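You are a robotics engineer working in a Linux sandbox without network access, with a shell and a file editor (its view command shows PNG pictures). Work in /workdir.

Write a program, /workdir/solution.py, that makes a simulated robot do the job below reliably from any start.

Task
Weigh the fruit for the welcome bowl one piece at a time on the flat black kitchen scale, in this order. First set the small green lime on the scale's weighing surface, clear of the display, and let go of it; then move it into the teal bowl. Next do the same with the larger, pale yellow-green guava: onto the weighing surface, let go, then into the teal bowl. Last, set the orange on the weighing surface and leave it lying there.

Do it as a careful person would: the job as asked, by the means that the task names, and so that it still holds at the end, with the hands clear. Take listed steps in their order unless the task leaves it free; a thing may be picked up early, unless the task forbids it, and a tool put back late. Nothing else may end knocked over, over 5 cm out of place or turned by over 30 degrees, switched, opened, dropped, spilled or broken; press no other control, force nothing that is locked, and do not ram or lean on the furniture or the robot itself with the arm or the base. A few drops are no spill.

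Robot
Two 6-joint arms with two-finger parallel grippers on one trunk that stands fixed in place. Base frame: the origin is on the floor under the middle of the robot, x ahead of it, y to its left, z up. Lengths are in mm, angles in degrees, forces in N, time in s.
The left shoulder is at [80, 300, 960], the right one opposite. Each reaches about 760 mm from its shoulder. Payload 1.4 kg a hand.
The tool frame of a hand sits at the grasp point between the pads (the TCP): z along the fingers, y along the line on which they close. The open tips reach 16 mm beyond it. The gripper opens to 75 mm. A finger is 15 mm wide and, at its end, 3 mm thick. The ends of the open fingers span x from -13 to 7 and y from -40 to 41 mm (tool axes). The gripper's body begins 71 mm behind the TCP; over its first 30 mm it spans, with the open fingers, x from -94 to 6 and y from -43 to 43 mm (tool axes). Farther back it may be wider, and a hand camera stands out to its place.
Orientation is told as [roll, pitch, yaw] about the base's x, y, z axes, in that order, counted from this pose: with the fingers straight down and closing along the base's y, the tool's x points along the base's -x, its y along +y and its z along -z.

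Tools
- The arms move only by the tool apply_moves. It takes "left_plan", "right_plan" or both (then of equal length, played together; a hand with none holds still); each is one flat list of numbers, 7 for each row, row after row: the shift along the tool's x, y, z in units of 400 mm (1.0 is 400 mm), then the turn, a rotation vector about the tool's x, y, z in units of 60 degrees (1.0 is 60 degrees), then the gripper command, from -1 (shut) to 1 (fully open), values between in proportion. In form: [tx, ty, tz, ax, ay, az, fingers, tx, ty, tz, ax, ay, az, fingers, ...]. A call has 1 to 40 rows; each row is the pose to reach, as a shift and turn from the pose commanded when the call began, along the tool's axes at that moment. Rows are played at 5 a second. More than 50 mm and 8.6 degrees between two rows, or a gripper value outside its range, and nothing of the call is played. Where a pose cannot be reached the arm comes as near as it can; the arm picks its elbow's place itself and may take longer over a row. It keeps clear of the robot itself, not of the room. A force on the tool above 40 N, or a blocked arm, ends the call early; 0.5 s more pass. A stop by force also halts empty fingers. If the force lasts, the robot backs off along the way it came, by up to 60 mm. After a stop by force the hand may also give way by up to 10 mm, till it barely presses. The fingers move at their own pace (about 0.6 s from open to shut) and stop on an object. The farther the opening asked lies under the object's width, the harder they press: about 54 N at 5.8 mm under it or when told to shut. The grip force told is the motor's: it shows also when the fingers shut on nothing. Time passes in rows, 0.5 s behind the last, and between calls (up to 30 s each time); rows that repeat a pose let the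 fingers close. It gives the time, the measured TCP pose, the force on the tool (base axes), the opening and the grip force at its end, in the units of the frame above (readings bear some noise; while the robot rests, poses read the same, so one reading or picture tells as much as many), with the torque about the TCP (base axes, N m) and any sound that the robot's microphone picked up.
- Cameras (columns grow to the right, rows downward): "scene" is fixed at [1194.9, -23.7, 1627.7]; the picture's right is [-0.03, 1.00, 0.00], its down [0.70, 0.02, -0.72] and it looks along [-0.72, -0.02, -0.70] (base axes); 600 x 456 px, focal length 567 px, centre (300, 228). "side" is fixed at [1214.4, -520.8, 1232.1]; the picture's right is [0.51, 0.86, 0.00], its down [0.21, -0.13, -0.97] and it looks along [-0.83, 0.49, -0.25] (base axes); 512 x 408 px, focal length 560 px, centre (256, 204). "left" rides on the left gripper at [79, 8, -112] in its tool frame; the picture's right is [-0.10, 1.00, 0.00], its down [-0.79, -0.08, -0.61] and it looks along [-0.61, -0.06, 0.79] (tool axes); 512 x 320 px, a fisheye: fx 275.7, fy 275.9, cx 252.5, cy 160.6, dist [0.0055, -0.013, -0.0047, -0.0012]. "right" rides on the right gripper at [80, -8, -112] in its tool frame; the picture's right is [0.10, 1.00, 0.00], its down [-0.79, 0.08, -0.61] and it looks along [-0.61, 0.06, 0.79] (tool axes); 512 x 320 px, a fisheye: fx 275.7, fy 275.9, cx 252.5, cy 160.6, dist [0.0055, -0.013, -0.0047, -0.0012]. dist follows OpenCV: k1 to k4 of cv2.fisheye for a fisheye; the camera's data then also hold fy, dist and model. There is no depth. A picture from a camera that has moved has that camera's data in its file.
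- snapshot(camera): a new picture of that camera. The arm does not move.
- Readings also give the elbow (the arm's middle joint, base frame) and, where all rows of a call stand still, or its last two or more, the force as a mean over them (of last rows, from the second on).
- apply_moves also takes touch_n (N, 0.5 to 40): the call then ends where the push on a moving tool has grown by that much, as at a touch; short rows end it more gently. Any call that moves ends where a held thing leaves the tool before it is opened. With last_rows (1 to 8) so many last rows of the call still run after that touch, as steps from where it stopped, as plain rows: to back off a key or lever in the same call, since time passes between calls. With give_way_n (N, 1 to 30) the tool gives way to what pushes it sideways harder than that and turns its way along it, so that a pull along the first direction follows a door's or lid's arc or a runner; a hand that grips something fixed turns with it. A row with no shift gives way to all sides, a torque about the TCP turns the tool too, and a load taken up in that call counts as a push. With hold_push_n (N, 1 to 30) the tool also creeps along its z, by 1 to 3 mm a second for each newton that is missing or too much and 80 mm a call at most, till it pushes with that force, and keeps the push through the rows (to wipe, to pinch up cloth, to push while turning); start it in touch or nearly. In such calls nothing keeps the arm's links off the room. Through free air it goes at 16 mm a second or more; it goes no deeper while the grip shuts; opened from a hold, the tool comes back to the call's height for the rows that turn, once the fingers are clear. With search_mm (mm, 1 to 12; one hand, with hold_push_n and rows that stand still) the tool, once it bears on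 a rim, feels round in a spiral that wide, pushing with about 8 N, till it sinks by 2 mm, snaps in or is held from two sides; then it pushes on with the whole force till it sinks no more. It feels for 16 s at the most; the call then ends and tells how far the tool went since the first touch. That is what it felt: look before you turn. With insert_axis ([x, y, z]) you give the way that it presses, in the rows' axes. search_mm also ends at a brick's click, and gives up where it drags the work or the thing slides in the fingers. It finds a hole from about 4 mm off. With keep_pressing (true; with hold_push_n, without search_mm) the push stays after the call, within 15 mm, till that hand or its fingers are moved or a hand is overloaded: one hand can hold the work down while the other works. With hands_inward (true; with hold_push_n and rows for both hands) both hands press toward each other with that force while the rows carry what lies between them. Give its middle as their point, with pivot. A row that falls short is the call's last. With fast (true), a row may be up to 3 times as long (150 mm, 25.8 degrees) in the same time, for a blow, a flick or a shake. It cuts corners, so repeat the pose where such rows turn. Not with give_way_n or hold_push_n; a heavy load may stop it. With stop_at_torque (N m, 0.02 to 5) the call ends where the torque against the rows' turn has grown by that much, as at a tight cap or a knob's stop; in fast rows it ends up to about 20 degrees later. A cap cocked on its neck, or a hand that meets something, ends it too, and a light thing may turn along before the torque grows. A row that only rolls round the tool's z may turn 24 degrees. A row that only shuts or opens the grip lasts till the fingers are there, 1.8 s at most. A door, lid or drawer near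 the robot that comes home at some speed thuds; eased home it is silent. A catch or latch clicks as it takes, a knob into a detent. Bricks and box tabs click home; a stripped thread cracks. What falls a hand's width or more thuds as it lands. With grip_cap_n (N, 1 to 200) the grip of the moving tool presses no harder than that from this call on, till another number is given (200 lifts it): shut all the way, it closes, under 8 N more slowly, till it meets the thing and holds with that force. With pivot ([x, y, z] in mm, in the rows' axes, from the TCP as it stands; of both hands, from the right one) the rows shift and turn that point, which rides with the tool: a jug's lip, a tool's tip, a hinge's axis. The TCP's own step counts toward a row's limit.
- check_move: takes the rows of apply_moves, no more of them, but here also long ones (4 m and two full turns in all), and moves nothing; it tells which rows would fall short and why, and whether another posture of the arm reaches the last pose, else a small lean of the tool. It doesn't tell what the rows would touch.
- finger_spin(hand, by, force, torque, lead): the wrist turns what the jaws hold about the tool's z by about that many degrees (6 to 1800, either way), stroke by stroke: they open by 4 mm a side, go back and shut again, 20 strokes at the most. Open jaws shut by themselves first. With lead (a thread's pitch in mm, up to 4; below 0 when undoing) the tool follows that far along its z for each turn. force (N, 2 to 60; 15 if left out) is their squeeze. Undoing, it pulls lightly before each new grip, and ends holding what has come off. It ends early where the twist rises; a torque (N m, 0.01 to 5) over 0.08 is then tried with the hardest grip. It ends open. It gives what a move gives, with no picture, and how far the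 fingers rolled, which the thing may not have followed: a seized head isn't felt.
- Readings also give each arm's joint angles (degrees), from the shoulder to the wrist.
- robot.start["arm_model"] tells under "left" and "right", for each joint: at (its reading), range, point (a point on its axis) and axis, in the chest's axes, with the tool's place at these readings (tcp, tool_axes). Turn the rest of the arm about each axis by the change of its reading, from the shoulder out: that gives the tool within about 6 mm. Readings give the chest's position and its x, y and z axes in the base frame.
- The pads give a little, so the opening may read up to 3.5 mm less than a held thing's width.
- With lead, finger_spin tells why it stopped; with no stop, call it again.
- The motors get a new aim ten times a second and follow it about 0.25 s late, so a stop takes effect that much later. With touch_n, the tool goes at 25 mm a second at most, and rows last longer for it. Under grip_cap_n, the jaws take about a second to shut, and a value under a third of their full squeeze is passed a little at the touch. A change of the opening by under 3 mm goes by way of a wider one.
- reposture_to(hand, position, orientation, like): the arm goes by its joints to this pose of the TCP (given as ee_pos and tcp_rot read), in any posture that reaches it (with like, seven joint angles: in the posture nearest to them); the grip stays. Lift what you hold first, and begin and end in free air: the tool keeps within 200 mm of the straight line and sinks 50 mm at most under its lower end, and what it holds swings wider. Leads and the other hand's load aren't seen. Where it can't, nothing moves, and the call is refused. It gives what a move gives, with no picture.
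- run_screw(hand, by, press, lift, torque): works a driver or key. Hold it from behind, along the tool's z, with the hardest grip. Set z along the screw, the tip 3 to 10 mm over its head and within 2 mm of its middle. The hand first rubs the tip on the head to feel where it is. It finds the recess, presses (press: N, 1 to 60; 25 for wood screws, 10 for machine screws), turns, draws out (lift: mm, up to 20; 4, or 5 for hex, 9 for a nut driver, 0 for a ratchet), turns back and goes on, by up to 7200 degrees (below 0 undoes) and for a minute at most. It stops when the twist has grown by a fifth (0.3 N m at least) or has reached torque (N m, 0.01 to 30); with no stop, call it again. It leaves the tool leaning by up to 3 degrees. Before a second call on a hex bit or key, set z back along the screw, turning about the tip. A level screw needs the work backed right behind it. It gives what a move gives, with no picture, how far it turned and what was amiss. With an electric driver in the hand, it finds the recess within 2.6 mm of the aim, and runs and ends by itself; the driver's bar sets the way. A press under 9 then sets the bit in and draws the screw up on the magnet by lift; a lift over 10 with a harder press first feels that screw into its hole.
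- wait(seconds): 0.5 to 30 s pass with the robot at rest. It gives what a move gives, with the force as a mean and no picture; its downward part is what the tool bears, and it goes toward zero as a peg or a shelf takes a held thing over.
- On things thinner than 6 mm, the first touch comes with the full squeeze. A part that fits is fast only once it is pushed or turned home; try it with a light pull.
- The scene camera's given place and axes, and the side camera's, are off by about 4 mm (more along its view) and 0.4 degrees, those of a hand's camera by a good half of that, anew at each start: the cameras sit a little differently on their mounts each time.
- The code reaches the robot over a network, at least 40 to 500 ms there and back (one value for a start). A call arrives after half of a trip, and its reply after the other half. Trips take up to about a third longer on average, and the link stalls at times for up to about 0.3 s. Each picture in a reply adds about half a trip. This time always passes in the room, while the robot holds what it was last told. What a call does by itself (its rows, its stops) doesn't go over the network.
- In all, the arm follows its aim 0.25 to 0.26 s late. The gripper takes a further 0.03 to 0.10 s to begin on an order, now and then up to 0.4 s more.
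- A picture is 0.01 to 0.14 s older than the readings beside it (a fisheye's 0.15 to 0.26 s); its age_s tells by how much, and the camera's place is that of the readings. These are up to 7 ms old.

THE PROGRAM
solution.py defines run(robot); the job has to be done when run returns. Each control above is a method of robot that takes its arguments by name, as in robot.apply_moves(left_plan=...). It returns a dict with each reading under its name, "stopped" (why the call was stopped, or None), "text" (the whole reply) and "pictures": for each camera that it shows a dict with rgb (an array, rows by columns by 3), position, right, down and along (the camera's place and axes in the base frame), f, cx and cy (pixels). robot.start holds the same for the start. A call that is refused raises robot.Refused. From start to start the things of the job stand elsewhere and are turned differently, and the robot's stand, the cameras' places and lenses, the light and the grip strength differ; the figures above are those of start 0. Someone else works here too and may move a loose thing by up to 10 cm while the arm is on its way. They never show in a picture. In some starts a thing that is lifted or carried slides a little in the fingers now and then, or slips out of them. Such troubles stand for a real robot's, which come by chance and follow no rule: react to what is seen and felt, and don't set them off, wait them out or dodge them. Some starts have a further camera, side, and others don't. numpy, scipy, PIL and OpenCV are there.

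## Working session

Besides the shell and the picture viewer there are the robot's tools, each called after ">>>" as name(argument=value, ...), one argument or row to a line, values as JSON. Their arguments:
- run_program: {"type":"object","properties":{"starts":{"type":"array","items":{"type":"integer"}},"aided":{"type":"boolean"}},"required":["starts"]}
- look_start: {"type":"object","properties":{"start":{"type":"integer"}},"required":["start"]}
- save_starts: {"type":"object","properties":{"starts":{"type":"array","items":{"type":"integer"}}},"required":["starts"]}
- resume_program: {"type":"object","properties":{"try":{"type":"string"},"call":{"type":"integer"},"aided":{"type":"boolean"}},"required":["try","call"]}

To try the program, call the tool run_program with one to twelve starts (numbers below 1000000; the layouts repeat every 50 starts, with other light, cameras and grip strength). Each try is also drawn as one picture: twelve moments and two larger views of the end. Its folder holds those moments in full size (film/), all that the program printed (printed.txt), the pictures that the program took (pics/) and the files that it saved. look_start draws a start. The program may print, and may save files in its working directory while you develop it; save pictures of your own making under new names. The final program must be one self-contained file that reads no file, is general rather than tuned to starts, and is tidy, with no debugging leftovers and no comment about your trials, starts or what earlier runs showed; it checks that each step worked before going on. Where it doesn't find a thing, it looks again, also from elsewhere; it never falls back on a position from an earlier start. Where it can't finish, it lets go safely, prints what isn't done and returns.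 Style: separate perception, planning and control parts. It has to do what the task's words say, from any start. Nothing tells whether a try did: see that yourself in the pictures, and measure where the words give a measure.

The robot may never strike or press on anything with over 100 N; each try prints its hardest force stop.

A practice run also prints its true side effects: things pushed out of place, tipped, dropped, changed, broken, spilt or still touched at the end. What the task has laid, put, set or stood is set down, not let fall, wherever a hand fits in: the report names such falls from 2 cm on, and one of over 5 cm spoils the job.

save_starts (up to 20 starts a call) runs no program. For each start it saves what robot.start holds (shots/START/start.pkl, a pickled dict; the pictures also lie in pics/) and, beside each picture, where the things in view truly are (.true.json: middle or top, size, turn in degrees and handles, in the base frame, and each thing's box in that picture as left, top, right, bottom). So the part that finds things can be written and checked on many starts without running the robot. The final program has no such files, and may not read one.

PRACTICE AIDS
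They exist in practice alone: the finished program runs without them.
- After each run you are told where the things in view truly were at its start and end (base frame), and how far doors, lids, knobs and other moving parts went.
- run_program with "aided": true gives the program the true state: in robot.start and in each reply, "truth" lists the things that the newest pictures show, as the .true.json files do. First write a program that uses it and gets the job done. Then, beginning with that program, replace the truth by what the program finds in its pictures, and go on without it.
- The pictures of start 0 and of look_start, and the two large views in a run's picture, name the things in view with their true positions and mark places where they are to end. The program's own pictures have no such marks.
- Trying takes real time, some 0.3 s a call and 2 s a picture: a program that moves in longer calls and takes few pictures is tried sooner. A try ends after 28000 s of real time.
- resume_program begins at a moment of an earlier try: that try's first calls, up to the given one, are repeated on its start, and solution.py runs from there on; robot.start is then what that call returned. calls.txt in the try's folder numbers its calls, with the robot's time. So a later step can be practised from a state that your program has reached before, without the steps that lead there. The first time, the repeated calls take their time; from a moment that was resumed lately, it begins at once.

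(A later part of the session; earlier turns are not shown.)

```bash
cd /workdir && ls && wc -l parts/* && cat parts/p0_head.py parts/p1_geom.py
```

```text
colstat.py
data.py
jfit.py
kin_explore.py
lib0.py
load.py
parts
pics
posefit.pkl
posefit.py
runs
shots
solution.py
start0
t_fixed.py
tools_sheet.py
view
viz.py
   53 parts/p0_head.py
  133 parts/p1_geom.py
  262 parts/p2_view.py
  292 parts/p3_belief.py
  740 total
"""Weigh the lime and the guava and put them into the bowl, then leave the orange on the scale.

Perception fits the outlines of the things to the pictures and feeds one filter, which holds the
places of the things together with the errors of the cameras and of the arms' joints.
Planning searches hand poses and paths that are within reach and clear of everything known.
Control plays them on the soft arms, corrects them by eye and checks every step.

Lengths are in mm and angles in radians, in the base frame, unless a name says otherwise.
"""
import itertools
from dataclasses import dataclass

import cv2
import numpy as np
from scipy.ndimage import map_coordinates
from scipy.spatial.transform import Rotation

DEG = np.pi / 180
UP = np.array([0.0, 0.0, 1.0])
SIDES = ("left", "right")

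# The workplace and the sizes of the things in it.
COUNTER_Z = 875.0
COUNTER_FRONT = 380.0
WORK_X = (COUNTER_FRONT, 980.0)
WORK_Y = (-560.0, 560.0)
SCALE_HALF = np.array([85.0, 110.0])     # the scale's own y points to the end with the display
SCALE_HEIGHT = 18.0
PAN_CENTRE = np.array([0.0, -18.0])
PAN_HALF = np.array([73.0, 70.0])
DISPLAY_CENTRE = np.array([0.0, 85.0])
DISPLAY_HALF = np.array([28.0, 12.0])
BOWL_RIM = np.array([105.0, 100.0])
BOWL_HEIGHT = 62.0
BOWL_PROFILE = np.array([[0, 9], [25, 9.5], [45, 12], [62, 18], [78, 29], [92, 45], [101, 62.0]])
BOTTLE_RADIUS = 19.0
BOTTLE_HEIGHT = 110.0


@dataclass(frozen=True)
class Fruit:
    radius: float        # across
    height: float        # of its middle over what it lies on
    roundness: float     # how far its outline may be from a ball's


FRUITS = {"lime": Fruit(20.5, 18.5, 1.8), "guava": Fruit(29.5, 28.5, 0.4), "orange": Fruit(36.0, 34.5, 0.4)}


class Unfinished(Exception):
    """A step that could not be done."""


# ======================================================================================
# Geometry of the robot
# ======================================================================================

def unit(v):
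    return v / np.linalg.norm(v, axis=-1, keepdims=True)


def turn(axis, angle):
    """Rotation matrices about the x, y or z axis (0, 1, 2) for any array of angles."""
    angle = np.asarray(angle, float)
    i, j = (axis + 1) % 3, (axis + 2) % 3
    out = np.zeros(angle.shape + (3, 3))
    out[..., axis, axis] = 1
    out[..., i, i] = out[..., j, j] = np.cos(angle)
    out[..., j, i] = np.sin(angle)
    out[..., i, j] = -np.sin(angle)
    return out


def spin(vector):
    return Rotation.from_rotvec(vector).as_matrix()


def act(axes, vector):
    return (axes @ np.asarray(vector, float)[..., None])[..., 0]


FINGERS_DOWN = turn(1, np.pi)


def read_pose(reply, side):
    axes = Rotation.from_euler("xyz", reply[side + "_tcp_rot"], degrees=True).as_matrix() @ FINGERS_DOWN
    return np.array(reply[side + "_ee_pos"], float), axes


class Kinematics:
    """One arm. Joint vectors are (swing, shoulder, elbow, pitch, yaw, roll), alike for both arms."""

    def __init__(self, start, side):
        model = start["arm_model"][side]
        used = [0, 1, 3, 4, 5, 6]
        points = np.array(model["point"])[used] + start["chest position"]
        tool_axes = np.array(model["tool_axes"]).T
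        mirror = -1 if side == "left" else 1
        self.side = side
        self.signs = np.array([mirror, 1, 1, 1, mirror, mirror])
        self.zero = np.array([0, 0, 0, 0, 90, 0])
        limits = (np.array(model["range"])[used].T - self.zero) * self.signs * DEG
        self.low, self.high = limits.min(0), limits.max(0)
        at = self.from_reading(model["at"])
        upper, fore = (turn(2, -at[0]) @ (points[k + 1] - points[k]) for k in (1, 2))
        yaw_axis = np.array(model["axis"][5])
        wrist = points[4] + yaw_axis * ((points[5] - points[4]) @ yaw_axis)
        self.base = np.array([points[0, 0], points[0, 1], points[1, 2]])
        self.offset = np.linalg.norm(points[1] - self.base)
        self.lengths = np.linalg.norm([upper, fore, wrist - points[3]], axis=1)
        self.straight = at[1] + at[2] - np.arctan2(fore[0], fore[2])
        self.tool = tool_axes.T @ (np.array(model["tcp"]) + start["chest position"] - wrist)

    def from_reading(self, angles):
        return (np.array(angles, float)[[0, 1, 3, 4, 5, 6]] - self.zero) * self.signs * DEG

    def chain(self, q):
        """Shoulder, elbow, pitch joint, wrist and TCP, with the axes of the wrist link and the tool."""
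        plane = turn(2, q[..., 0])
        link = plane @ turn(1, q[..., 1] + q[..., 2] + q[..., 3])
        axes = link @ turn(0, q[..., 4]) @ turn(2, q[..., 5])
        shoulder = self.base + self.offset * plane[..., 0]
        elbow = shoulder + self.lengths[0] * (plane @ turn(1, q[..., 1]))[..., 2]
        pitch = elbow + self.lengths[1] * (plane @ turn(1, q[..., 1] + q[..., 2] - self.straight))[..., 2]
        wrist = pitch + self.lengths[2] * link[..., 2]
        return (shoulder, elbow, pitch, wrist, wrist + act(axes, self.tool)), link, axes

    def pose(self, q):
        points, _, axes = self.chain(q)
        return points[-1], axes

    def jacobian(self, q, point):
        """Shift of a point on the hand and turn of the hand for each joint, 6 x 6."""
        (shoulder, elbow, pitch, wrist, _), link, axes = self.chain(q)
        joint_axes = np.array([UP, link[:, 1], link[:, 1], link[:, 1], link[:, 0], axes[:, 2]])
        pivots = np.array([self.base, shoulder, elbow, pitch, wrist, wrist])
        return np.vstack([np.cross(joint_axes, point - pivots).T, joint_axes.T])

    def solve(self, position, axes):
        """Joint vectors with the elbow up; NaN where a pose is out of reach."""
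        wrist = position - act(axes, self.tool) - self.base
        swing = np.arctan2(wrist[..., 1], wrist[..., 0])
        local = turn(2, -swing) @ axes
        slope = np.arctan2(local[..., 0, 2], local[..., 2, 2]) % (2 * np.pi)
        yaw = -np.arcsin(np.clip(local[..., 1, 2], -1, 1))
        roll = np.arctan2(local[..., 1, 0], local[..., 1, 1])
        upper, fore, link = self.lengths
        out = np.hypot(wrist[..., 0], wrist[..., 1]) - self.offset - link * np.sin(slope)
        high = wrist[..., 2] - link * np.cos(slope)
        with np.errstate(invalid="ignore"):
            bend = np.arccos((out ** 2 + high ** 2 - upper ** 2 - fore ** 2) / (2 * upper * fore))
        shoulder = np.arctan2(out, high) - np.arctan2(fore * np.sin(bend), upper + fore * np.cos(bend))
        elbow = bend + self.straight
        return np.stack([swing, shoulder, elbow, slope - shoulder - elbow, yaw, roll], -1)

    def azimuth(self, point):
        return np.arctan2(point[1] - self.base[1], point[0] - self.base[0])

    def radius(self, point):
        return np.hypot(point[0] - self.base[0], point[1] - self.base[1])

    def balls(self, q, opening):
        """Balls that cover the hand, its camera and the arm: centres, radii and which are fingers."""
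        (shoulder, elbow, pitch, wrist, tcp), link, axes = self.chain(q)
        hand, fingers = hand_balls(self.side, opening)
        centres = tcp[..., None, :] + hand[:, :3] @ np.swapaxes(axes, -1, -2)
        arm = [wrist - 70 * link[..., 0], pitch]
        arm += [a + (b - a) * t for a, b in ((pitch, elbow), (elbow, shoulder)) for t in (0.2, 0.4, 0.6, 0.8, 1.0)]
        radii = np.r_[hand[:, 3], 44, np.full(len(arm) - 1, 40.0)]
        return np.concatenate([centres, np.stack(arm, -2)], -2), radii, np.arange(len(radii)) < fingers


def hand_balls(side, opening):
    """Rows of x, y, z and radius in the tool frame, the fingers' first, and the count of those."""
    finger = np.array([[4, 1.5, 13, 3], [-7, 1.5, 13, 3], [4, 2, 0, 3], [-18, 2, 2, 3], [4, 4, -14, 4],
                       [-28, 4, -12, 4], [4, 6, -28, 6], [-18, 6, -28, 6], [-38, 6, -30, 6], [3, 9, -44, 9],
                       [-22, 9, -44, 9], [-48, 9, -46, 9]], float)
    root = np.array([[x, 10, -60, 11] for x in (2, -25, -52, -78)], float)
    sided = [(part + [0, opening / 2, 0, 0]) * [1, sign, 1, 1] for part in (finger, root) for sign in (1, -1)]
    body = [[x, y, -86, 17] for x in (-8, -44, -80) for y in (-30, 0, 30)]
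    body += [[3, y, -69, 9] for y in (-24, -8, 8, 24)] + [[-44, 0, z, 32] for z in (-115, -145, -175, -205)]
    lean = 1 if side == "left" else -1
    camera = [[x, lean * (x + 44) / 14, -124, 8] for x in (-4, 10, 24, 38, 52, 66)] + [[88, 9 * lean, -123, 19]]
    return np.vstack(sided + [body, camera]), 2 * len(finger)
```

```bash
cd /workdir && cat parts/p2_view.py
```

```text
# ======================================================================================
# Perception: pictures and outlines
# ======================================================================================

def ramp(x, zero, one):
    return np.clip((x - zero) / (one - zero), 0, 1)


class View:
    """A picture with its lens, the camera's pose and how much each pixel is like each thing."""

    COUNTER_COLOUR = np.array([0.72, 0.536, 0.374])

    def __init__(self, name, picture):
        self.name = name
        self.raw = picture["rgb"].astype(np.float32) / 255
        self.size = np.array(self.raw.shape[1::-1])
        self.f = float(picture["f"])
        self.focal = np.array([self.f, picture.get("fy", self.f)])
        self.centre = np.array([picture["cx"], picture["cy"]]) - 0.5
        self.dist = picture["dist"] if picture.get("model") == "fisheye" else None
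        self.position = np.array(picture["position"], float)
        self.axes = Rotation.from_matrix(np.array([picture[k] for k in ("right", "down", "along")]).T).as_matrix()
        self.given = self.position, self.axes
        self.hidden = np.zeros(self.raw.shape[:2], np.uint8)

    def stretch(self, angle):
        return 1 + sum(k * angle ** (2 * i + 2) for i, k in enumerate(self.dist))

    def project(self, points):
        local = (points - self.position) @ self.axes
        if self.dist is None:
            flat = local[..., :2] / np.maximum(local[..., 2:], 1e-6)
        else:
            across = np.linalg.norm(local[..., :2], axis=-1, keepdims=True) + 1e-9
            angle = np.arctan2(across, local[..., 2:])
            flat = local[..., :2] / across * angle * self.stretch(np.minimum(angle, 1.3))
        return self.centre + self.focal * flat

    def rays(self, pixels):
        flat = (np.asarray(pixels, float) - self.centre) / self.focal
        bent = np.linalg.norm(flat, axis=-1, keepdims=True) + 1e-9
        angle = np.arctan(bent)
        for _ in range(0 if self.dist is None else 8):
            angle = bent / self.stretch(angle)
        return np.concatenate([flat / bent * np.sin(angle), np.cos(angle)], -1) @ self.axes.T

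    def sample(self, image, pixels):
        return map_coordinates(image, np.moveaxis(pixels, -1, 0)[::-1], order=1, mode="nearest")

    def shows(self, pixels):
        inside = ((pixels > 2) & (pixels < self.size - 3)).all(-1)
        return inside & (self.sample(self.hidden, pixels) == 0)

    def hide(self, centres, radii, slack):
        """Mark the pixels that these balls may cover."""
        for centre, radius in zip(centres, radii):
            if (centre - self.position) @ self.axes[:, 2] > 1.5 * radius:
                pixels = self.project(ball_outline(centre, self.position, radius + slack, 16))
                cv2.fillConvexPoly(self.hidden, np.clip(pixels, -2000, 2000).astype(np.int32), 1)

    def balance(self, gains):
        """Even out colour cast and exposure by the counter, and grade the pixels. Gives the gains."""
        grid = np.array([[x, y, COUNTER_Z] for x in range(420, 900, 12) for y in range(-450, 450, 12)])
        pixels = self.project(grid)
        pixels = pixels[self.shows(pixels) & (unit(grid - self.position)[:, 2] < -0.35)].astype(int)
        wood = self.raw[pixels[:, 1], pixels[:, 0]]
        red = wood[:, 0]
        wood = wood[(red > 1.15 * wood[:, 1]) & (red > 0.3) & (red < 0.98) & (wood[:, 2] > 0.35 * red)]
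        if len(wood) > 60:
            gains = self.COUNTER_COLOUR / (np.median(wood / wood[:, :1], 0) * np.median(wood[:, 0]))
        self.rgb = cv2.GaussianBlur(self.raw * np.float32(gains), (0, 0), 0.7)
        hue, sat, val = cv2.split(cv2.cvtColor(self.rgb, cv2.COLOR_RGB2HSV))
        hue = (hue + 60) % 360 - 60
        lit = ramp(val, 0.1, 0.18)
        dark = ramp(val, 0.48, 0.3) * ramp(sat, 0.75, 0.62)
        self.like = {
            "orange": ramp(sat, 0.56, 0.72) * ramp(hue, 18, 24) * ramp(hue, 48, 43) * ramp(val, 0.2, 0.35),
            "guava": ramp(sat, 0.3, 0.45) * ramp(hue, 33, 41) * ramp(hue, 70, 64) * ramp(val, 0.2, 0.3),
            "lime": ramp(sat, 0.35, 0.52) * ramp(hue, 42, 58) * ramp(hue, 105, 92) * lit,
            "bowl": ramp(sat, 0.06, 0.14) * ramp(sat, 0.62, 0.5) * ramp(hue, 45, 80) * ramp(hue, 200, 185) * lit,
            "scale": dark * ramp(hue, 75, 55),
            "display": ramp(val, 0.28, 0.48),
            "bottle": ramp(hue, 21, 13) * ramp(hue, -30, -20) * ramp(sat, 0.15, 0.28) * ramp(sat, 0.76, 0.66)
            * ramp(val, 0.35, 0.48),
            "fingers": np.maximum(ramp(val, 0.5, 0.3), ramp(sat, 0.4, 0.25) * ramp(val, 0.85, 0.7)),
        }
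        self.hue, self.sat, self.val = hue, sat, val
        return gains


def ball_outline(centre, eye, radius, count):
    """Points where lines from the eye touch a ball, counter-clockwise as the eye sees them."""
    distance = np.linalg.norm(eye - centre)
    to_eye = (eye - centre) / distance
    a = unit(np.cross([0.1, 0.2, 1.0], to_eye))
    angle = np.linspace(0, 2 * np.pi, count, endpoint=False)[:, None]
    lift = min(radius / distance, 0.95)
    circle = a * np.cos(angle) + np.cross(to_eye, a) * np.sin(angle)
    return centre + radius * (lift * to_eye + np.sqrt(1 - lift ** 2) * circle)


def along_polygon(corners, count):
    closed = np.vstack([corners, corners[:1]])
    run = np.r_[0, np.cumsum(np.linalg.norm(np.diff(closed, axis=0), axis=1))]
    steps = (np.arange(count) + 0.5) / count * run[-1]
    return np.stack([np.interp(steps, run, column) for column in closed.T], -1)


def rounded_box(half, corner, count):
    arcs = [(half - corner) * signs + corner * np.array([np.cos(a), np.sin(a)])
            for k, signs in enumerate([(1, 1), (-1, 1), (-1, -1), (1, -1)])
            for a in (k + np.linspace(0, 1, 6)) * np.pi / 2]
    return along_polygon(np.array(arcs), count)


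@dataclass
class Outline:
    """Edge points of a thing in its own frame, with the thing on their left as the eye sees them."""
    like: str
    points: np.ndarray
    tangents: np.ndarray
    tolerance: np.ndarray    # how far each may be from the true edge


def loop(like, points, tolerance):
    return Outline(like, points, np.roll(points, -1, 0) - np.roll(points, 1, 0), np.zeros(len(points)) + tolerance)


FINGER_EDGES = np.array([[[6.2, 40.6, 11], [7, 43.7, -11]], [[7.3, 45, -17], [9.8, 56.4, -50]],
                         [[-10, 37.5, 12], [-28, 37.5, -10]], [[-30, 37.5, -12], [-40, 37.5, -26]]], float)


def outlines(kind, eye):
    if kind in FRUITS:
        fruit = FRUITS[kind]
        squash = np.array([1, 1, fruit.height / fruit.radius])
        return [loop(kind, ball_outline(np.zeros(3), eye / squash, fruit.radius, 48) * squash, fruit.roundness)]
    if kind == "bottle":
        return [loop(kind, ball_outline(UP * (BOTTLE_HEIGHT - 9), eye, 12.0, 24), 2.0)]
    if kind == "bowl":
        angle = np.linspace(0, 2 * np.pi, 72, endpoint=False)
        rim = np.c_[BOWL_RIM.mean() * np.cos(angle), BOWL_RIM.mean() * np.sin(angle), np.full(72, BOWL_HEIGHT - 0.5)]
        far = ((rim - eye) * rim)[:, :2].sum(1) > 0
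        return [loop(kind, rim, np.where(far, 1.8, 9.0))]
    if kind == "scale":
        top = loop(kind, np.c_[rounded_box(SCALE_HALF - 0.5, 16, 80), np.full(80, SCALE_HEIGHT)], 0.7)
        near = ((eye - top.points) * np.cross(top.tangents, UP)).sum(1) > 0
        top.points[near, 2], top.tolerance[near] = SCALE_HEIGHT / 2, 5.0
        display = np.c_[rounded_box(DISPLAY_HALF, 0.5, 20) + DISPLAY_CENTRE, np.full(20, SCALE_HEIGHT)]
        return [top, loop("display", display, 1.0)]
    steps = np.linspace(0, 1, 8)[:, None, None]
    points = (FINGER_EDGES[:, 0] * (1 - steps) + FINGER_EDGES[:, 1] * steps).reshape(-1, 3)
    tangents = np.tile((FINGER_EDGES[:, 1] - FINGER_EDGES[:, 0]) * [[1], [1], [-1], [-1]], (8, 1)) * -1
    return [Outline(kind, np.vstack([points, points * [1, -1, 1]]), np.vstack([tangents, tangents * [-1, 1, -1]]),
                    np.full(2 * len(points), 0.3))]


@dataclass
class Sighting:
    """A thing as one picture shows it: planes through the camera that touch its outline."""
    kind: str
    origin: np.ndarray       # where the outline alone puts it
    axes: np.ndarray
    points: np.ndarray       # in the thing's frame
    normals: np.ndarray      # in the camera's frame
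    sigma: np.ndarray
    support: float           # share of the whole outline that was found
    agreement: float         # share of its visible part that was found


def find_edges(view, outline, origin, axes, reach):
    """Search across an outline for where the thing's colour ends."""
    to_points = origin + outline.points @ axes.T - view.position
    rays = unit(to_points)
    normals = unit(np.cross(rays, outline.tangents @ axes.T))
    steps = np.arange(-2 * reach - 6, 2 * reach + 7) / 2
    pixels = view.project(view.position + rays[:, None] + normals[:, None] * steps[:, None] / view.f)
    like = view.sample(view.like[outline.like], pixels)
    drop = (like[:, :-12] + like[:, 3:-9] - like[:, 9:-3] - like[:, 12:]) / 2
    colour = np.stack([view.sample(view.rgb[..., k], pixels) for k in range(3)], -1)
    contrast = np.linalg.norm(colour[:, 7:-5] - colour[:, 5:-7], axis=-1)
    score = np.maximum(drop, 0) * contrast / (1 + (steps[6:-6] / reach) ** 2)
    rows, best = np.arange(len(rays)), score[:, 1:-1].argmax(1) + 1
    before, peak, after = (contrast[rows, best + k] for k in (-1, 0, 1))
    fine = np.clip((after - before) / np.maximum(2 * (2 * peak - before - after), 1e-4), -1.5, 1.5)
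    offset = (steps[6:-6][best] + fine / 2) / view.f
    visible = np.full(len(rays), True) if outline.like == "fingers" else view.shows(pixels[:, len(steps) // 2])
    found = visible & (drop[rows, best] > 0.3) & (peak > 0.012)
    if outline.like != "fingers":
        found &= view.shows(pixels[rows, best + 6])
    sigma = np.hypot(0.5 / view.f, outline.tolerance / np.linalg.norm(to_points, axis=1))
    return outline.points, unit(normals - offset[:, None] * rays), sigma, visible, found


def fit_outline(view, kind, origin, axes, reach, height_slack):
    """Slide a thing's outline onto its edges in the picture, from a rough pose. None if they aren't there."""
    tilt = 0.04 if kind in ("scale", "bowl") else 1e-4
    stiffness = 1 / np.array([60, 60, height_slack, tilt, tilt, 0.2 if kind == "scale" else 1e-4]) ** 2
    moved = np.zeros(6)
    for span in (reach, reach, (reach + 3) // 2, 4, 3):
        parts = [find_edges(view, outline, origin, axes, span)
                 for outline in outlines(kind, (view.position - origin) @ axes)]
        points, normals, sigma, visible, found = (np.concatenate(column) for column in zip(*parts))
        if found.sum() < 8:
            return None
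        arms = points @ axes.T
        distance = np.linalg.norm(origin + arms - view.position, axis=1)
        miss = (normals * (origin + arms - view.position)).sum(1) / distance
        slopes = np.c_[normals, np.cross(arms, normals)] / distance[:, None]
        step = np.zeros(6)
        for scale in np.geomspace(span, 1.5, 5):
            left = (miss + slopes @ step) / sigma
            weights = found / sigma ** 2 / (1 + (left / scale) ** 2) ** 2
            step = -np.linalg.solve(slopes.T * weights @ slopes + np.diag(stiffness),
                                    slopes.T * weights @ miss + stiffness * moved)
        moved += step
        origin, axes = origin + step[:3], spin(step[3:]) @ axes
    good = found & (np.abs(miss + slopes @ step) < 2.2 * sigma)
    if good.sum() < 8:
        return None
    return Sighting(kind, origin, axes, points[good], normals[good] @ view.axes, sigma[good], good.mean(),
                    good.sum() / visible.sum())


def colour_blobs(view, kind):
    """Direction and angular radius of the largest patches of a thing's colour."""
    mask = ((view.like[kind] > 0.5) & (view.hidden == 0)).astype(np.uint8)
    mask = cv2.morphologyEx(mask, cv2.MORPH_OPEN, np.ones((3, 3), np.uint8))
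    contours = cv2.findContours(mask, cv2.RETR_EXTERNAL, cv2.CHAIN_APPROX_NONE)[0]
    for contour in sorted(contours, key=cv2.contourArea, reverse=True)[:25]:
        if cv2.contourArea(contour) > 15:
            rays = view.rays(along_polygon(cv2.convexHull(contour)[:, 0].astype(float), 32))
            middle = unit(rays.mean(0))
            yield middle, np.percentile(np.arccos(np.clip(rays @ middle, -1, 1)), 70) + 0.5 / view.f


def search_flat(view, kind):
    """Rough places and headings of the scale or the bowl, from a top view of the plane of its top."""
    cell = 5.0
    x, y = np.meshgrid(np.arange(WORK_X[0] - 20, WORK_X[1], cell), np.arange(*WORK_Y, cell), indexing="ij")
    height = COUNTER_Z + (SCALE_HEIGHT if kind == "scale" else BOWL_HEIGHT)
    if view.position[2] < height + 25:
        return []
    pixels = view.project(np.stack([x, y, np.full_like(x, height)], -1))
    top = np.float32((2 * view.sample(view.like[kind], pixels) - 1) * (view.shows(pixels) & (x > COUNTER_FRONT)))
    offsets = np.stack(np.meshgrid(*[np.arange(-32, 33) * cell] * 2, indexing="ij"), -1)
    found = []
    for heading in np.arange(0, 360, 10) * DEG if kind == "scale" else [0.0]:
        local = offsets @ turn(2, heading)[:2, :2]
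        if kind == "scale":
            outside = (np.abs(local) - SCALE_HALF).max(-1)
            display = (np.abs(local - DISPLAY_CENTRE) <= DISPLAY_HALF).all(-1)
        else:
            outside, display = np.linalg.norm(local, axis=-1) - BOWL_RIM.mean(), False
        kernel = np.float32(np.where(display, -3.0, (outside < 0) - 1.0 * ((outside > 0) & (outside < 25))))
        score = cv2.filter2D(top, -1, kernel / np.abs(kernel).sum(), borderType=cv2.BORDER_CONSTANT)
        at = np.unravel_index(score.argmax(), score.shape)
        found.append((score[at], np.array([x[at], y[at], COUNTER_Z]), heading))
    return [(place, heading) for score, place, heading in sorted(found, key=lambda c: -c[0])[:3] if score > 0.25]
```

```bash
cd /workdir && cat parts/p3_belief.py
```

```text
# ======================================================================================
# Perception: what is known of the things, the cameras and the arms
# ======================================================================================

THINGS = ("scale", "bowl", "bottle", *FRUITS)


class Belief:
    """A Kalman filter over the places of the things and the errors of cameras and joints."""

    JOINT_ERROR = np.array([1.2, 3.0, 4.5, 4.0, 3.0, 3.0]) * DEG
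    JOINT_FLEX = np.array([0.7, 0.7, 0.7]) * DEG
    JOINT_PLAY = np.array([0.15, 0.2, 0.25, 0.3, 0.3, 0.3]) * DEG

    def __init__(self, start):
        self.arms = {side: Kinematics(start, side) for side in SIDES}
        spreads = {name: [4.0] * 3 + [0.4 * DEG] * 3 for name in ("scene", "side")}
        spreads.update({name: [300.0, 300.0, 0.3, 1.0] for name in THINGS})
        self.mounts, self.joints, self.openings = {}, {}, {}
        for side in SIDES:
            spreads[side] = np.r_[self.JOINT_ERROR, self.JOINT_FLEX, self.JOINT_PLAY]
            spreads[side + " mount"] = [2.5] * 3 + [0.25 * DEG] * 3
            tcp, axes = read_pose(start, side)
            view = View(side, start["pictures"][side])
            self.mounts[side] = (view.position - tcp) @ axes, axes.T @ view.axes
            self.joints[side] = self.arms[side].from_reading(start[side + "_joint angles"])
            self.openings[side] = start[side + "_grip_width"]
        ends = np.cumsum([len(s) for s in spreads.values()])
        self.slots = {name: np.arange(end - len(s), end) for (name, s), end in zip(spreads.items(), ends)}
        self.mean = np.zeros(ends[-1])
        self.cov = np.diag(np.concatenate(list(spreads.values())) ** 2)
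        self.known = set()
        self.gains = {}
        for side in SIDES:
            self.expect_true_fingertips(side)

    # ---- the arms

    def expect_true_fingertips(self, side):
        """The joints' errors largely cancel at the fingertips in everyday postures."""
        slots = self.slots[side][:6]
        for posture in ([0, 10, 110, 60, 0, 0], [0, 30, 75, 50, 0, 0]):
            q = np.array(posture) * DEG
            slopes = np.zeros((3, len(self.mean)))
            slopes[:, slots] = self.arms[side].jacobian(q, self.arms[side].pose(q)[0])[:3] / 9.0
            self.mean, self.cov, _ = self.condition(self.mean, self.cov, slopes, np.zeros(3))

    def joint_error(self, side, q, mean=None):
        """What the true joint angles have beyond the motors' readings q."""
        values = (self.mean if mean is None else mean)[self.slots[side]]
        slopes = np.sin(np.cumsum(q[..., 1:4], -1) - [0, self.arms[side].straight, 0])
        loads = slopes @ np.array([[0.55, 0, 0], [0.35, 0.75, 0], [0.1, 0.25, 1.0]])
        error = values[:6] + values[9:] + np.zeros_like(q)
        error[..., 1:4] += values[6:9] * (loads - 0.5)
        return error

    def true_joints(self, side, q=None):
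        q = self.joints[side] if q is None else q
        return q + self.joint_error(side, q)

    def motor_joints(self, side, q):
        return q - self.joint_error(side, q - self.joint_error(side, q))

    def tool_pose(self, side):
        return self.arms[side].pose(self.true_joints(side))

    def note_reading(self, reply):
        for side in SIDES:
            q = self.arms[side].from_reading(reply[side + "_joint angles"])
            kept = np.exp(-np.abs(q - self.joints[side]).max() / (10 * DEG))
            play = self.slots[side][9:]
            self.mean[play] *= kept
            self.cov[play, :] *= kept
            self.cov[:, play] *= kept
            self.cov[play, play] += (1 - kept ** 2) * self.JOINT_PLAY ** 2
            self.joints[side], self.openings[side] = q, reply[side + "_grip_width"]

    def seen_tool(self, view, mean):
        """The true pose of the hand that took a picture."""
        side, arm = view.name, self.arms[view.name]
        axes = view.given[1] @ self.mounts[side][1].T
        tcp = view.given[0] - axes @ self.mounts[side][0]
        q = self.joints[side]
        (read, true), (read_axes, true_axes) = arm.pose(np.stack([q, q + self.joint_error(side, q, mean)]))
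        correction = true_axes @ read_axes.T
        return true + correction @ (tcp - read), correction @ axes

    def frames(self, view, mean):
        """Origin and axes of the camera and of everything that it may show."""
        frames = {name: (mean[self.slots[name][:3]], turn(2, mean[self.slots[name][3]])) for name in THINGS}
        if view.name in SIDES:
            tcp, axes = frames["fingers"] = self.seen_tool(view, mean)
            error, (place, mount) = mean[self.slots[view.name + " mount"]], self.mounts[view.name]
            frames["camera"] = tcp + axes @ (place + error[:3]), axes @ spin(error[3:]) @ mount
        else:
            error = mean[self.slots[view.name]]
            frames["camera"] = view.given[0] + error[:3], spin(error[3:]) @ view.given[1]
        return frames

    # ---- the things

    def place(self, name):
        return self.mean[self.slots[name][:3]].copy()

    def heading(self, name):
        return self.mean[self.slots[name][3]]

    def on_scale(self, point):
        """A point's x and y in the scale's frame."""
        return ((point - self.place("scale")) @ turn(2, self.heading("scale")))[..., :2]

    def carrier(self, point):
        """What a fruit at this point lies on."""
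        if "bowl" in self.known and np.linalg.norm((point - self.place("bowl"))[:2]) < BOWL_RIM.min() - 18:
            return "bowl"
        if "scale" in self.known and (np.abs(self.on_scale(point)) < SCALE_HALF).all():
            return "scale"
        return "counter"

    def rest_height(self, name, point):
        """Height of a thing's origin when it rests at this point, and how well that is known."""
        if name not in FRUITS:
            return COUNTER_Z, 0.3
        fruit, carrier = FRUITS[name], self.carrier(point)
        if carrier == "bowl":
            gaps = np.linspace(-0.95, 0.95, 39) * fruit.radius
            spans = np.abs(np.linalg.norm((point - self.place("bowl"))[:2]) + gaps)
            over = np.sqrt(fruit.radius ** 2 - gaps ** 2) * fruit.height / fruit.radius
            return COUNTER_Z + (np.interp(spans, *BOWL_PROFILE.T) + over).max(), 4.0
        return COUNTER_Z + fruit.height + (SCALE_HEIGHT if carrier == "scale" else 0), fruit.roundness + 0.2

    def reset(self, mean, cov, name, origin, heading, spread):
        """Begin anew with a thing, at rest near this place."""
        slots = self.slots[name]
        height, height_spread = self.rest_height(name, origin)
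        mean[slots] = [origin[0], origin[1], height, heading]
        cov[slots, :] = cov[:, slots] = 0
        cov[slots, slots] = np.array([spread, spread, height_spread, 0.3]) ** 2

    def expect(self, name, origin, spread):
        self.reset(self.mean, self.cov, name, origin, self.heading(name), spread)
        self.known.add(name)

    def loosen(self, name, spread):
        slots = self.slots[name][:2]
        self.cov[slots, slots] += spread ** 2

    # ---- learning from a picture

    @staticmethod
    def condition(mean, cov, slopes, misses):
        """The Kalman update for misses of unit noise, and how surprising they were."""
        spread = slopes @ cov @ slopes.T + np.eye(len(misses))
        gain = np.linalg.solve(spread, slopes @ cov).T
        cov = cov - gain @ slopes @ cov
        return mean - gain @ misses, (cov + cov.T) / 2, misses @ np.linalg.solve(spread, misses)

    def misses(self, view, sightings, mean):
        frames = self.frames(view, mean)
        position, camera = frames["camera"]
        out = []
        for s in sightings:
            origin, axes = frames[s.kind]
            rays = unit(origin + s.points @ axes.T - position) @ camera
            independent = min(1.0, (20 if s.kind == "scale" else 10) * np.sqrt(s.support) / len(rays))
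            out.append((rays * s.normals).sum(1) / s.sigma * np.sqrt(independent))
        return np.concatenate(out)

    def trial(self, view, sightings, shifted):
        """The filter after these sightings if the shifted things have moved, and its surprise."""
        prior, cov = self.mean.copy(), self.cov.copy()
        for s in sightings:
            if s.kind in shifted:
                self.reset(prior, cov, s.kind, s.origin, np.arctan2(s.axes[1, 0], s.axes[0, 0]), 150.0)
        blocks = [view.name, view.name + " mount"] + [s.kind for s in sightings]
        slots = np.concatenate([self.slots[name] for name in blocks if name in self.slots])
        mean = prior
        for _ in range(2):
            misses = self.misses(view, sightings, mean)
            slopes = np.zeros((len(misses), len(mean)))
            for k in slots:
                nudged = mean.copy()
                nudged[k] += 1e-5
                slopes[:, k] = (self.misses(view, sightings, nudged) - misses) / 1e-5
            mean, new_cov, surprise = self.condition(prior, cov, slopes, misses + slopes @ (prior - mean))
        return mean, new_cov, surprise

    def open_view(self, name, picture):
        view = View(name, picture)
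        view.position, view.axes = self.frames(view, self.mean)["camera"]
        for side in SIDES:
            if side == name:
                tcp, axes = self.seen_tool(view, self.mean)
                for shape in hand_silhouettes(self.openings[side]):
                    pixels = view.project(tcp + along_polygon(shape, 200) @ axes.T)
                    cv2.fillPoly(view.hidden, [pixels.round().astype(np.int32)], 1)
                view.hidden = cv2.dilate(view.hidden, np.ones((7, 7), np.uint8))
        for side in SIDES:
            if side != name:
                view.hide(*self.arms[side].balls(self.true_joints(side), self.openings[side])[:2], slack=8)
        self.gains[name] = view.balance(self.gains.get(name, np.ones(3)))
        return view

    def guesses(self, view, name):
        """Rough poses at which a picture may show a thing, with how far to search in pixels."""
        if name in ("scale", "bowl"):
            return [(place, turn(2, heading), 10) for place, heading in search_flat(view, name)]
        radius, lift = (FRUITS[name].radius, 0) if name in FRUITS else (12.0, BOTTLE_HEIGHT - 9)
        guesses = []
        for ray, size in colour_blobs(view, name):
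            by_size = radius / np.sin(size)
            height = COUNTER_Z + (radius + 8 if name in FRUITS else lift)
            by_height = (height - view.position[2]) / ray[2] if ray[2] < -0.2 else np.inf
            distances = [by_height] if 0.8 < by_size / by_height < 2.0 else []
            if abs(view.position[2] + by_size * ray[2] - height) < 25 and view.name in SIDES:
                distances.append(by_size)
            for distance in distances:
                centre = view.position + distance * ray
                if WORK_X[0] < centre[0] < WORK_X[1] and WORK_Y[0] < centre[1] < WORK_Y[1]:
                    reach = int(np.clip(0.5 * radius / distance * view.f, 4, 16))
                    guesses.append((centre - lift * UP, np.eye(3), reach))
        return guesses[:8]

    def convincing(self, view, s):
        """How sure a sighting is, from its outline and from the colour inside it."""
        if s.kind not in FRUITS:
            return s.support * s.agreement
        middle = s.origin + UP * FRUITS[s.kind].radius * 0.2
        pixels = view.project(np.vstack([ball_outline(middle, view.position, FRUITS[s.kind].radius * k, 16)
                                         for k in (0.2, 0.4, 0.6)]))
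        pixels = pixels[view.shows(pixels)]
        if len(pixels) < 10:
            return 0.0
        hue, sat = (np.median(view.sample(channel, pixels)) for channel in (view.hue, view.sat))
        low, high, least = {"lime": (61, 92, 0.5), "guava": (39, 63, 0.46), "orange": (24, 43, 0.7)}[s.kind]
        return s.support * s.agreement * (low < hue < high and sat > least)

    def sight(self, view, name):
        """The best sighting of a thing in a picture, or None."""
        slack = 8.0 if view.name in SIDES else 3.0
        found = []
        if name in self.known:
            s = fit_outline(view, name, self.place(name), turn(2, self.heading(name)), 8, slack)
            if s is not None and self.convincing(view, s) > 0.16:
                found.append((self.convincing(view, s) + 0.25, s))
                if s.agreement > 0.75:
                    return s
        for origin, axes, reach in self.guesses(view, name):
            s = fit_outline(view, name, origin, axes, reach, slack)
            if s is not None and self.convincing(view, s) > (0.3 if name in FRUITS else 0.25):
                found.append((self.convincing(view, s), s))
        for _, s in sorted(found, key=lambda pair: -pair[0]):
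            if self.trial(view, [s], {name})[2] < 30:
                return s
        return None

    def learn(self, view, names):
        """Take in a picture. Gives the sightings by name."""
        sightings = [s for s in (self.sight(view, name) for name in names) if s is not None]
        if view.name in SIDES and self.openings[view.name] > 74:
            s = fit_outline(view, "fingers", *self.seen_tool(view, self.mean), 8, 60.0)
            if s is not None and s.support > 0.5:
                sightings.append(s)
        if not sightings:
            return {}
        shifted = {s.kind for s in sightings if s.kind in THINGS} - self.known
        best = self.trial(view, sightings, shifted)
        while best[2] > 12 + 5 * len(sightings):
            others = [s.kind for s in sightings if s.kind in THINGS and s.kind not in shifted]
            trials = [(self.trial(view, sightings, shifted | {name}), name) for name in others]
            trials = [pair for pair in trials if pair[0][2] < best[2] - 14]
            if not trials:
                break
            best, name = min(trials, key=lambda pair: pair[0][2])
            shifted.add(name)
        self.mean, self.cov = best[:2]
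        self.last = best[2], shifted
        self.known |= shifted
        view.position, view.axes = self.frames(view, self.mean)["camera"]
        return {s.kind: s for s in sightings}


def hand_silhouettes(opening):
    """Polygons in the tool frame that cover the hand in its own camera's picture."""
    finger = np.array([[7, 0, 16], [7, 3, 16], [7, 6.5, -13], [10, 20, -53], [13, 21, -68], [-80, 21, -68],
                       [-80, 0, -68], [-44, 0, -31], [-29, 0, -9], [-7, 0, 17]], float) + [0, opening / 2, 0]
    body = np.array([[14, 62, -68], [14, -62, -68], [-10, -62, -125], [-10, 62, -125]], float)
    inner = finger[[0, 9, 8, 7, 6, 4]]
    face = np.vstack([finger[:5], [[14, opening / 2, -68]]])
    return [part * [1, sign, 1] for part in (inner, face) for sign in (1, -1)] + [body]
```

```bash
cd /workdir && cat data.py load.py t_fixed.py tools_sheet.py viz.py lib0.py; cat solution.py | head -150
```

```text
import pickle,json,glob,numpy as np
def shot(s):
    d=pickle.load(open(f'shots/{s}/start.pkl','rb'));T={}
    for f in glob.glob(f'shots/{s}/pics/*.true.json'):
        for o in json.load(open(f))['things']: T[o['name']]=o
    return d,T
import glob,warnings
for f in sorted(glob.glob('/workdir/parts/p[0-3]*.py')): exec(compile(open(f).read(),f,'exec'),globals())
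TN={'lime':'lime','guava':'guava','orange':'orange','bowl':'welcome fruit bowl','scale':'kitchen scale','bottle':'body lotion bottle'}
def draw(view,b,S):
    im=np.clip(view.rgb*255,0,255).astype(np.uint8).copy()
    im[view.hidden>0]=im[view.hidden>0]//2+np.array([0,0,60],np.uint8)
    for s in S.values():
        fr=b.frames(view,b.mean)[s.kind];r=unit(fr[0]+s.points@fr[1].T-view.position);n=s.normals@view.axes.T
        for u in view.project(view.position+r-n*(r*n).sum(1)[:,None]): cv2.circle(im,tuple(int(round(x)) for x in u),1,(255,0,255),-1)
    return im
from load import *
from data import shot
import sys,time
from tools_sheet import sheet
E_=[];ims=[]
for s in range(35):
    d,T=shot(s)
    for cam in sys.argv[1:]:
        b=Belief(d);t=time.time()
        v=b.open_view(cam,d['pictures'][cam]);S=b.learn(v,THINGS)
        line=''
        for n in THINGS:
            if n not in S: line+=f' {n}:MISS';continue
            e=np.linalg.norm((b.place(n)-T[TN[n]]['centre'])[:2]);E_.append((n,e,b.convincing(v,S[n])))
            if e>22 or E_[-1][2]<.4: line+=f' {n}:{e:.0f}mm/{E_[-1][2]:.2f}'
        if 'scale' in S and abs((b.heading('scale')/DEG+180)%360-180)>3: line+=' yaw %.0f'%(b.heading('scale')/DEG)
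        if line: print(s,cam,line,'%.1fs'%(time.time()-t));ims.append(draw(v,b,S));cv2.putText(ims[-1],f'{s} {cam}',(4,18),0,.6,(255,255,0),2)
for n in THINGS: print(n,np.percentile([e[1] for e in E_ if e[0]==n],[50,90,100]).round(1),np.percentile([e[2] for e in E_ if e[0]==n],[0,10,50]).round(2))
if ims: sheet(ims[:6],3,'view/a.png')
import sys,pickle,numpy as np,cv2
def sheet(ims,cols,path,labels=None):
    h=max(i.shape[0] for i in ims); w=max(i.shape[1] for i in ims)
    rows=(len(ims)+cols-1)//cols
    S=np.zeros((rows*h,cols*w,3),np.uint8)
    for k,i in enumerate(ims):
        i=np.ascontiguousarray(i)
        if labels: cv2.putText(i,str(labels[k]),(4,18),0,0.6,(255,255,0),2)
        S[k//cols*h:k//cols*h+i.shape[0],k%cols*w:k%cols*w+i.shape[1]]=i
    cv2.imwrite(path,S[...,::-1])
if __name__=='__main__':
    cam=sys.argv[1]; ss=list(range(int(sys.argv[2]),int(sys.argv[3])))
    ims=[];lab=[]
    for s in ss:
        d=pickle.load(open(f'shots/{s}/start.pkl','rb'))
        if cam in d['pictures']: ims.append(d['pictures'][cam]['rgb'].copy());lab.append(s)
    sheet(ims,3,sys.argv[4],lab)
import pickle,numpy as np,cv2
from tools_sheet import sheet
def proj(c,P):
    d=np.asarray(P,float)-c['position']
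    x,y,z=d@c['right'],d@c['down'],d@c['along']
    if c.get('model')=='fisheye':
        r=np.hypot(x,y)+1e-9;t=np.arctan2(r,z);k=c['dist'];td=t*(1+k[0]*t**2+k[1]*t**4+k[2]*t**6+k[3]*t**8)
        return np.stack([c['cx']+c['f']*td*x/r,c['cy']+c['fy']*td*y/r],-1)
    return np.stack([c['cx']+c['f']*x/z,c['cy']+c['f']*y/z],-1)
def circle(c,P,r):
    d=np.asarray(P,float)-c['position'];D=np.linalg.norm(d);d/=D
    a=np.cross(d,[0.1,0.2,1]);a/=np.linalg.norm(a);b=np.cross(d,a);t=np.linspace(0,6.283,60)[:,None]
    s=r/D
    return proj(c,c['position']+d*np.sqrt(1-s*s)+s*(a*np.cos(t)+b*np.sin(t)))
import numpy as np, pickle, time
from scipy.spatial.transform import Rotation as Rot
HOME=np.diag([-1.,1,-1])
def rpy2R(r): return Rot.from_euler('xyz',r,degrees=True).as_matrix()@HOME
def R2rpy(R): return Rot.from_matrix(R@HOME.T).as_euler('xyz',degrees=True)
def orient(az,tilt,roll=0):
    return Rot.from_euler('z',az,degrees=True).as_matrix()@Rot.from_euler('y',-tilt,degrees=True).as_matrix()@HOME@Rot.from_euler('z',roll,degrees=True).as_matrix()
class H:
    def __init__(s,robot): s.r=robot; s.last=robot.start; s.g={'left':1,'right':1}; s.log=[]
    def pose(s,h): return np.array(s.last[h+'_ee_pos']),rpy2R(s.last[h+'_tcp_rot'])
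    def go(s,h,p,R,step=30,hold=0,g=None,**kw):
        p0,R0=s.pose(h)
        d=R0.T@(np.array(p)-p0); w=Rot.from_matrix(R0.T@R).as_rotvec(degrees=True)
        n=int(max(1,np.ceil(np.linalg.norm(d)/step),np.ceil(np.linalg.norm(w)/7)))
        if g is not None: s.g[h]=g
        rows=[[*(d*k/n/400),*(w*k/n/60),s.g[h]] for k in list(range(1,n+1))+[n]*hold]
        s.last=s.r.apply_moves(**{h+'_plan':[float(x) for r in rows for x in r]},**kw)
        p1,R1=s.pose(h)
        print('t%.1f'%s.last['time_s'],h,'aim',np.round(p),'err',np.round(p1-p,1),'rot',np.round(Rot.from_matrix(R1@R.T).as_rotvec(degrees=True),1),'F',s.last[h+'_wrist_force'],'q',s.last[h+'_joint angles'],'w',s.last[h+'_grip_width'],s.last[h+'_gripper_force'],s.last['stopped'],list(s.last.get('pictures',{})))
        return s.last
    def snap(s,c,tag=''):
        r=s.r.snapshot(camera=c); s.log.append((tag,c,r,{k:v for k,v in s.last.items() if k!='pictures'})); return r
    def save(s): pickle.dump(s.log,open('log.pkl','wb'))
import numpy as np, pickle, time
from scipy.spatial.transform import Rotation as Rot
HOME=np.diag([-1.,1,-1])
def rpy2R(r): return Rot.from_euler('xyz',r,degrees=True).as_matrix()@HOME
def R2rpy(R): return Rot.from_matrix(R@HOME.T).as_euler('xyz',degrees=True)
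def orient(az,tilt,roll=0):
    return Rot.from_euler('z',az,degrees=True).as_matrix()@Rot.from_euler('y',-tilt,degrees=True).as_matrix()@HOME@Rot.from_euler('z',roll,degrees=True).as_matrix()
class H:
    def __init__(s,robot): s.r=robot; s.last=robot.start; s.g={'left':1,'right':1}; s.log=[]
    def pose(s,h): return np.array(s.last[h+'_ee_pos']),rpy2R(s.last[h+'_tcp_rot'])
    def go(s,h,p,R,step=30,hold=0,g=None,**kw):
        p0,R0=s.pose(h)
        d=R0.T@(np.array(p)-p0); w=Rot.from_matrix(R0.T@R).as_rotvec(degrees=True)
        n=int(max(1,np.ceil(np.linalg.norm(d)/step),np.ceil(np.linalg.norm(w)/7)))
        if g is not None: s.g[h]=g
        rows=[[*(d*k/n/400),*(w*k/n/60),s.g[h]] for k in list(range(1,n+1))+[n]*hold]
        s.last=s.r.apply_moves(**{h+'_plan':[float(x) for r in rows for x in r]},**kw)
        p1,R1=s.pose(h)
        print('t%.1f'%s.last['time_s'],h,'aim',np.round(p),'err',np.round(p1-p,1),'rot',np.round(Rot.from_matrix(R1@R.T).as_rotvec(degrees=True),1),'F',s.last[h+'_wrist_force'],'q',s.last[h+'_joint angles'],'w',s.last[h+'_grip_width'],s.last[h+'_gripper_force'],s.last['stopped'],list(s.last.get('pictures',{})))
        return s.last
    def snap(s,c,tag=''):
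        r=s.r.snapshot(camera=c); s.log.append((tag,c,r,{k:v for k,v in s.last.items() if k!='pictures'})); return r
    def save(s): pickle.dump(s.log,open('log.pkl','wb'))
import io,contextlib
def run(robot):
    h=H(robot)
    T={o['name']:o for o in robot.start['truth']}
    with contextlib.redirect_stdout(io.StringIO()):
      for side,sy in (('right',-1),('left',1)):
        h.go(side,[306,300*sy,1020],orient(0,0))
        for az,rad,z,tilt,roll in ((0,330,1040,5,0),(25,380,1050,10,0),(30,480,1030,25,0),(30,480,1030,25,30),(32,560,1040,40,0),(28,640,1050,52,0),(28,690,1050,62,-25),(14,600,1050,45,0),(5,450,1050,25,0)):
            a=np.radians(-sy*az)
            h.go(side,[60+rad*np.cos(a),300*sy+rad*np.sin(a),z],orient(-sy*az,tilt,roll),hold=1)
            h.snap(side,f'{side} {az} {rad} {tilt} {roll}')
        h.go(side,[306,300*sy,1020],orient(0,0))
    h.log.append(('start','',robot.start,{}))
    h.save()
```

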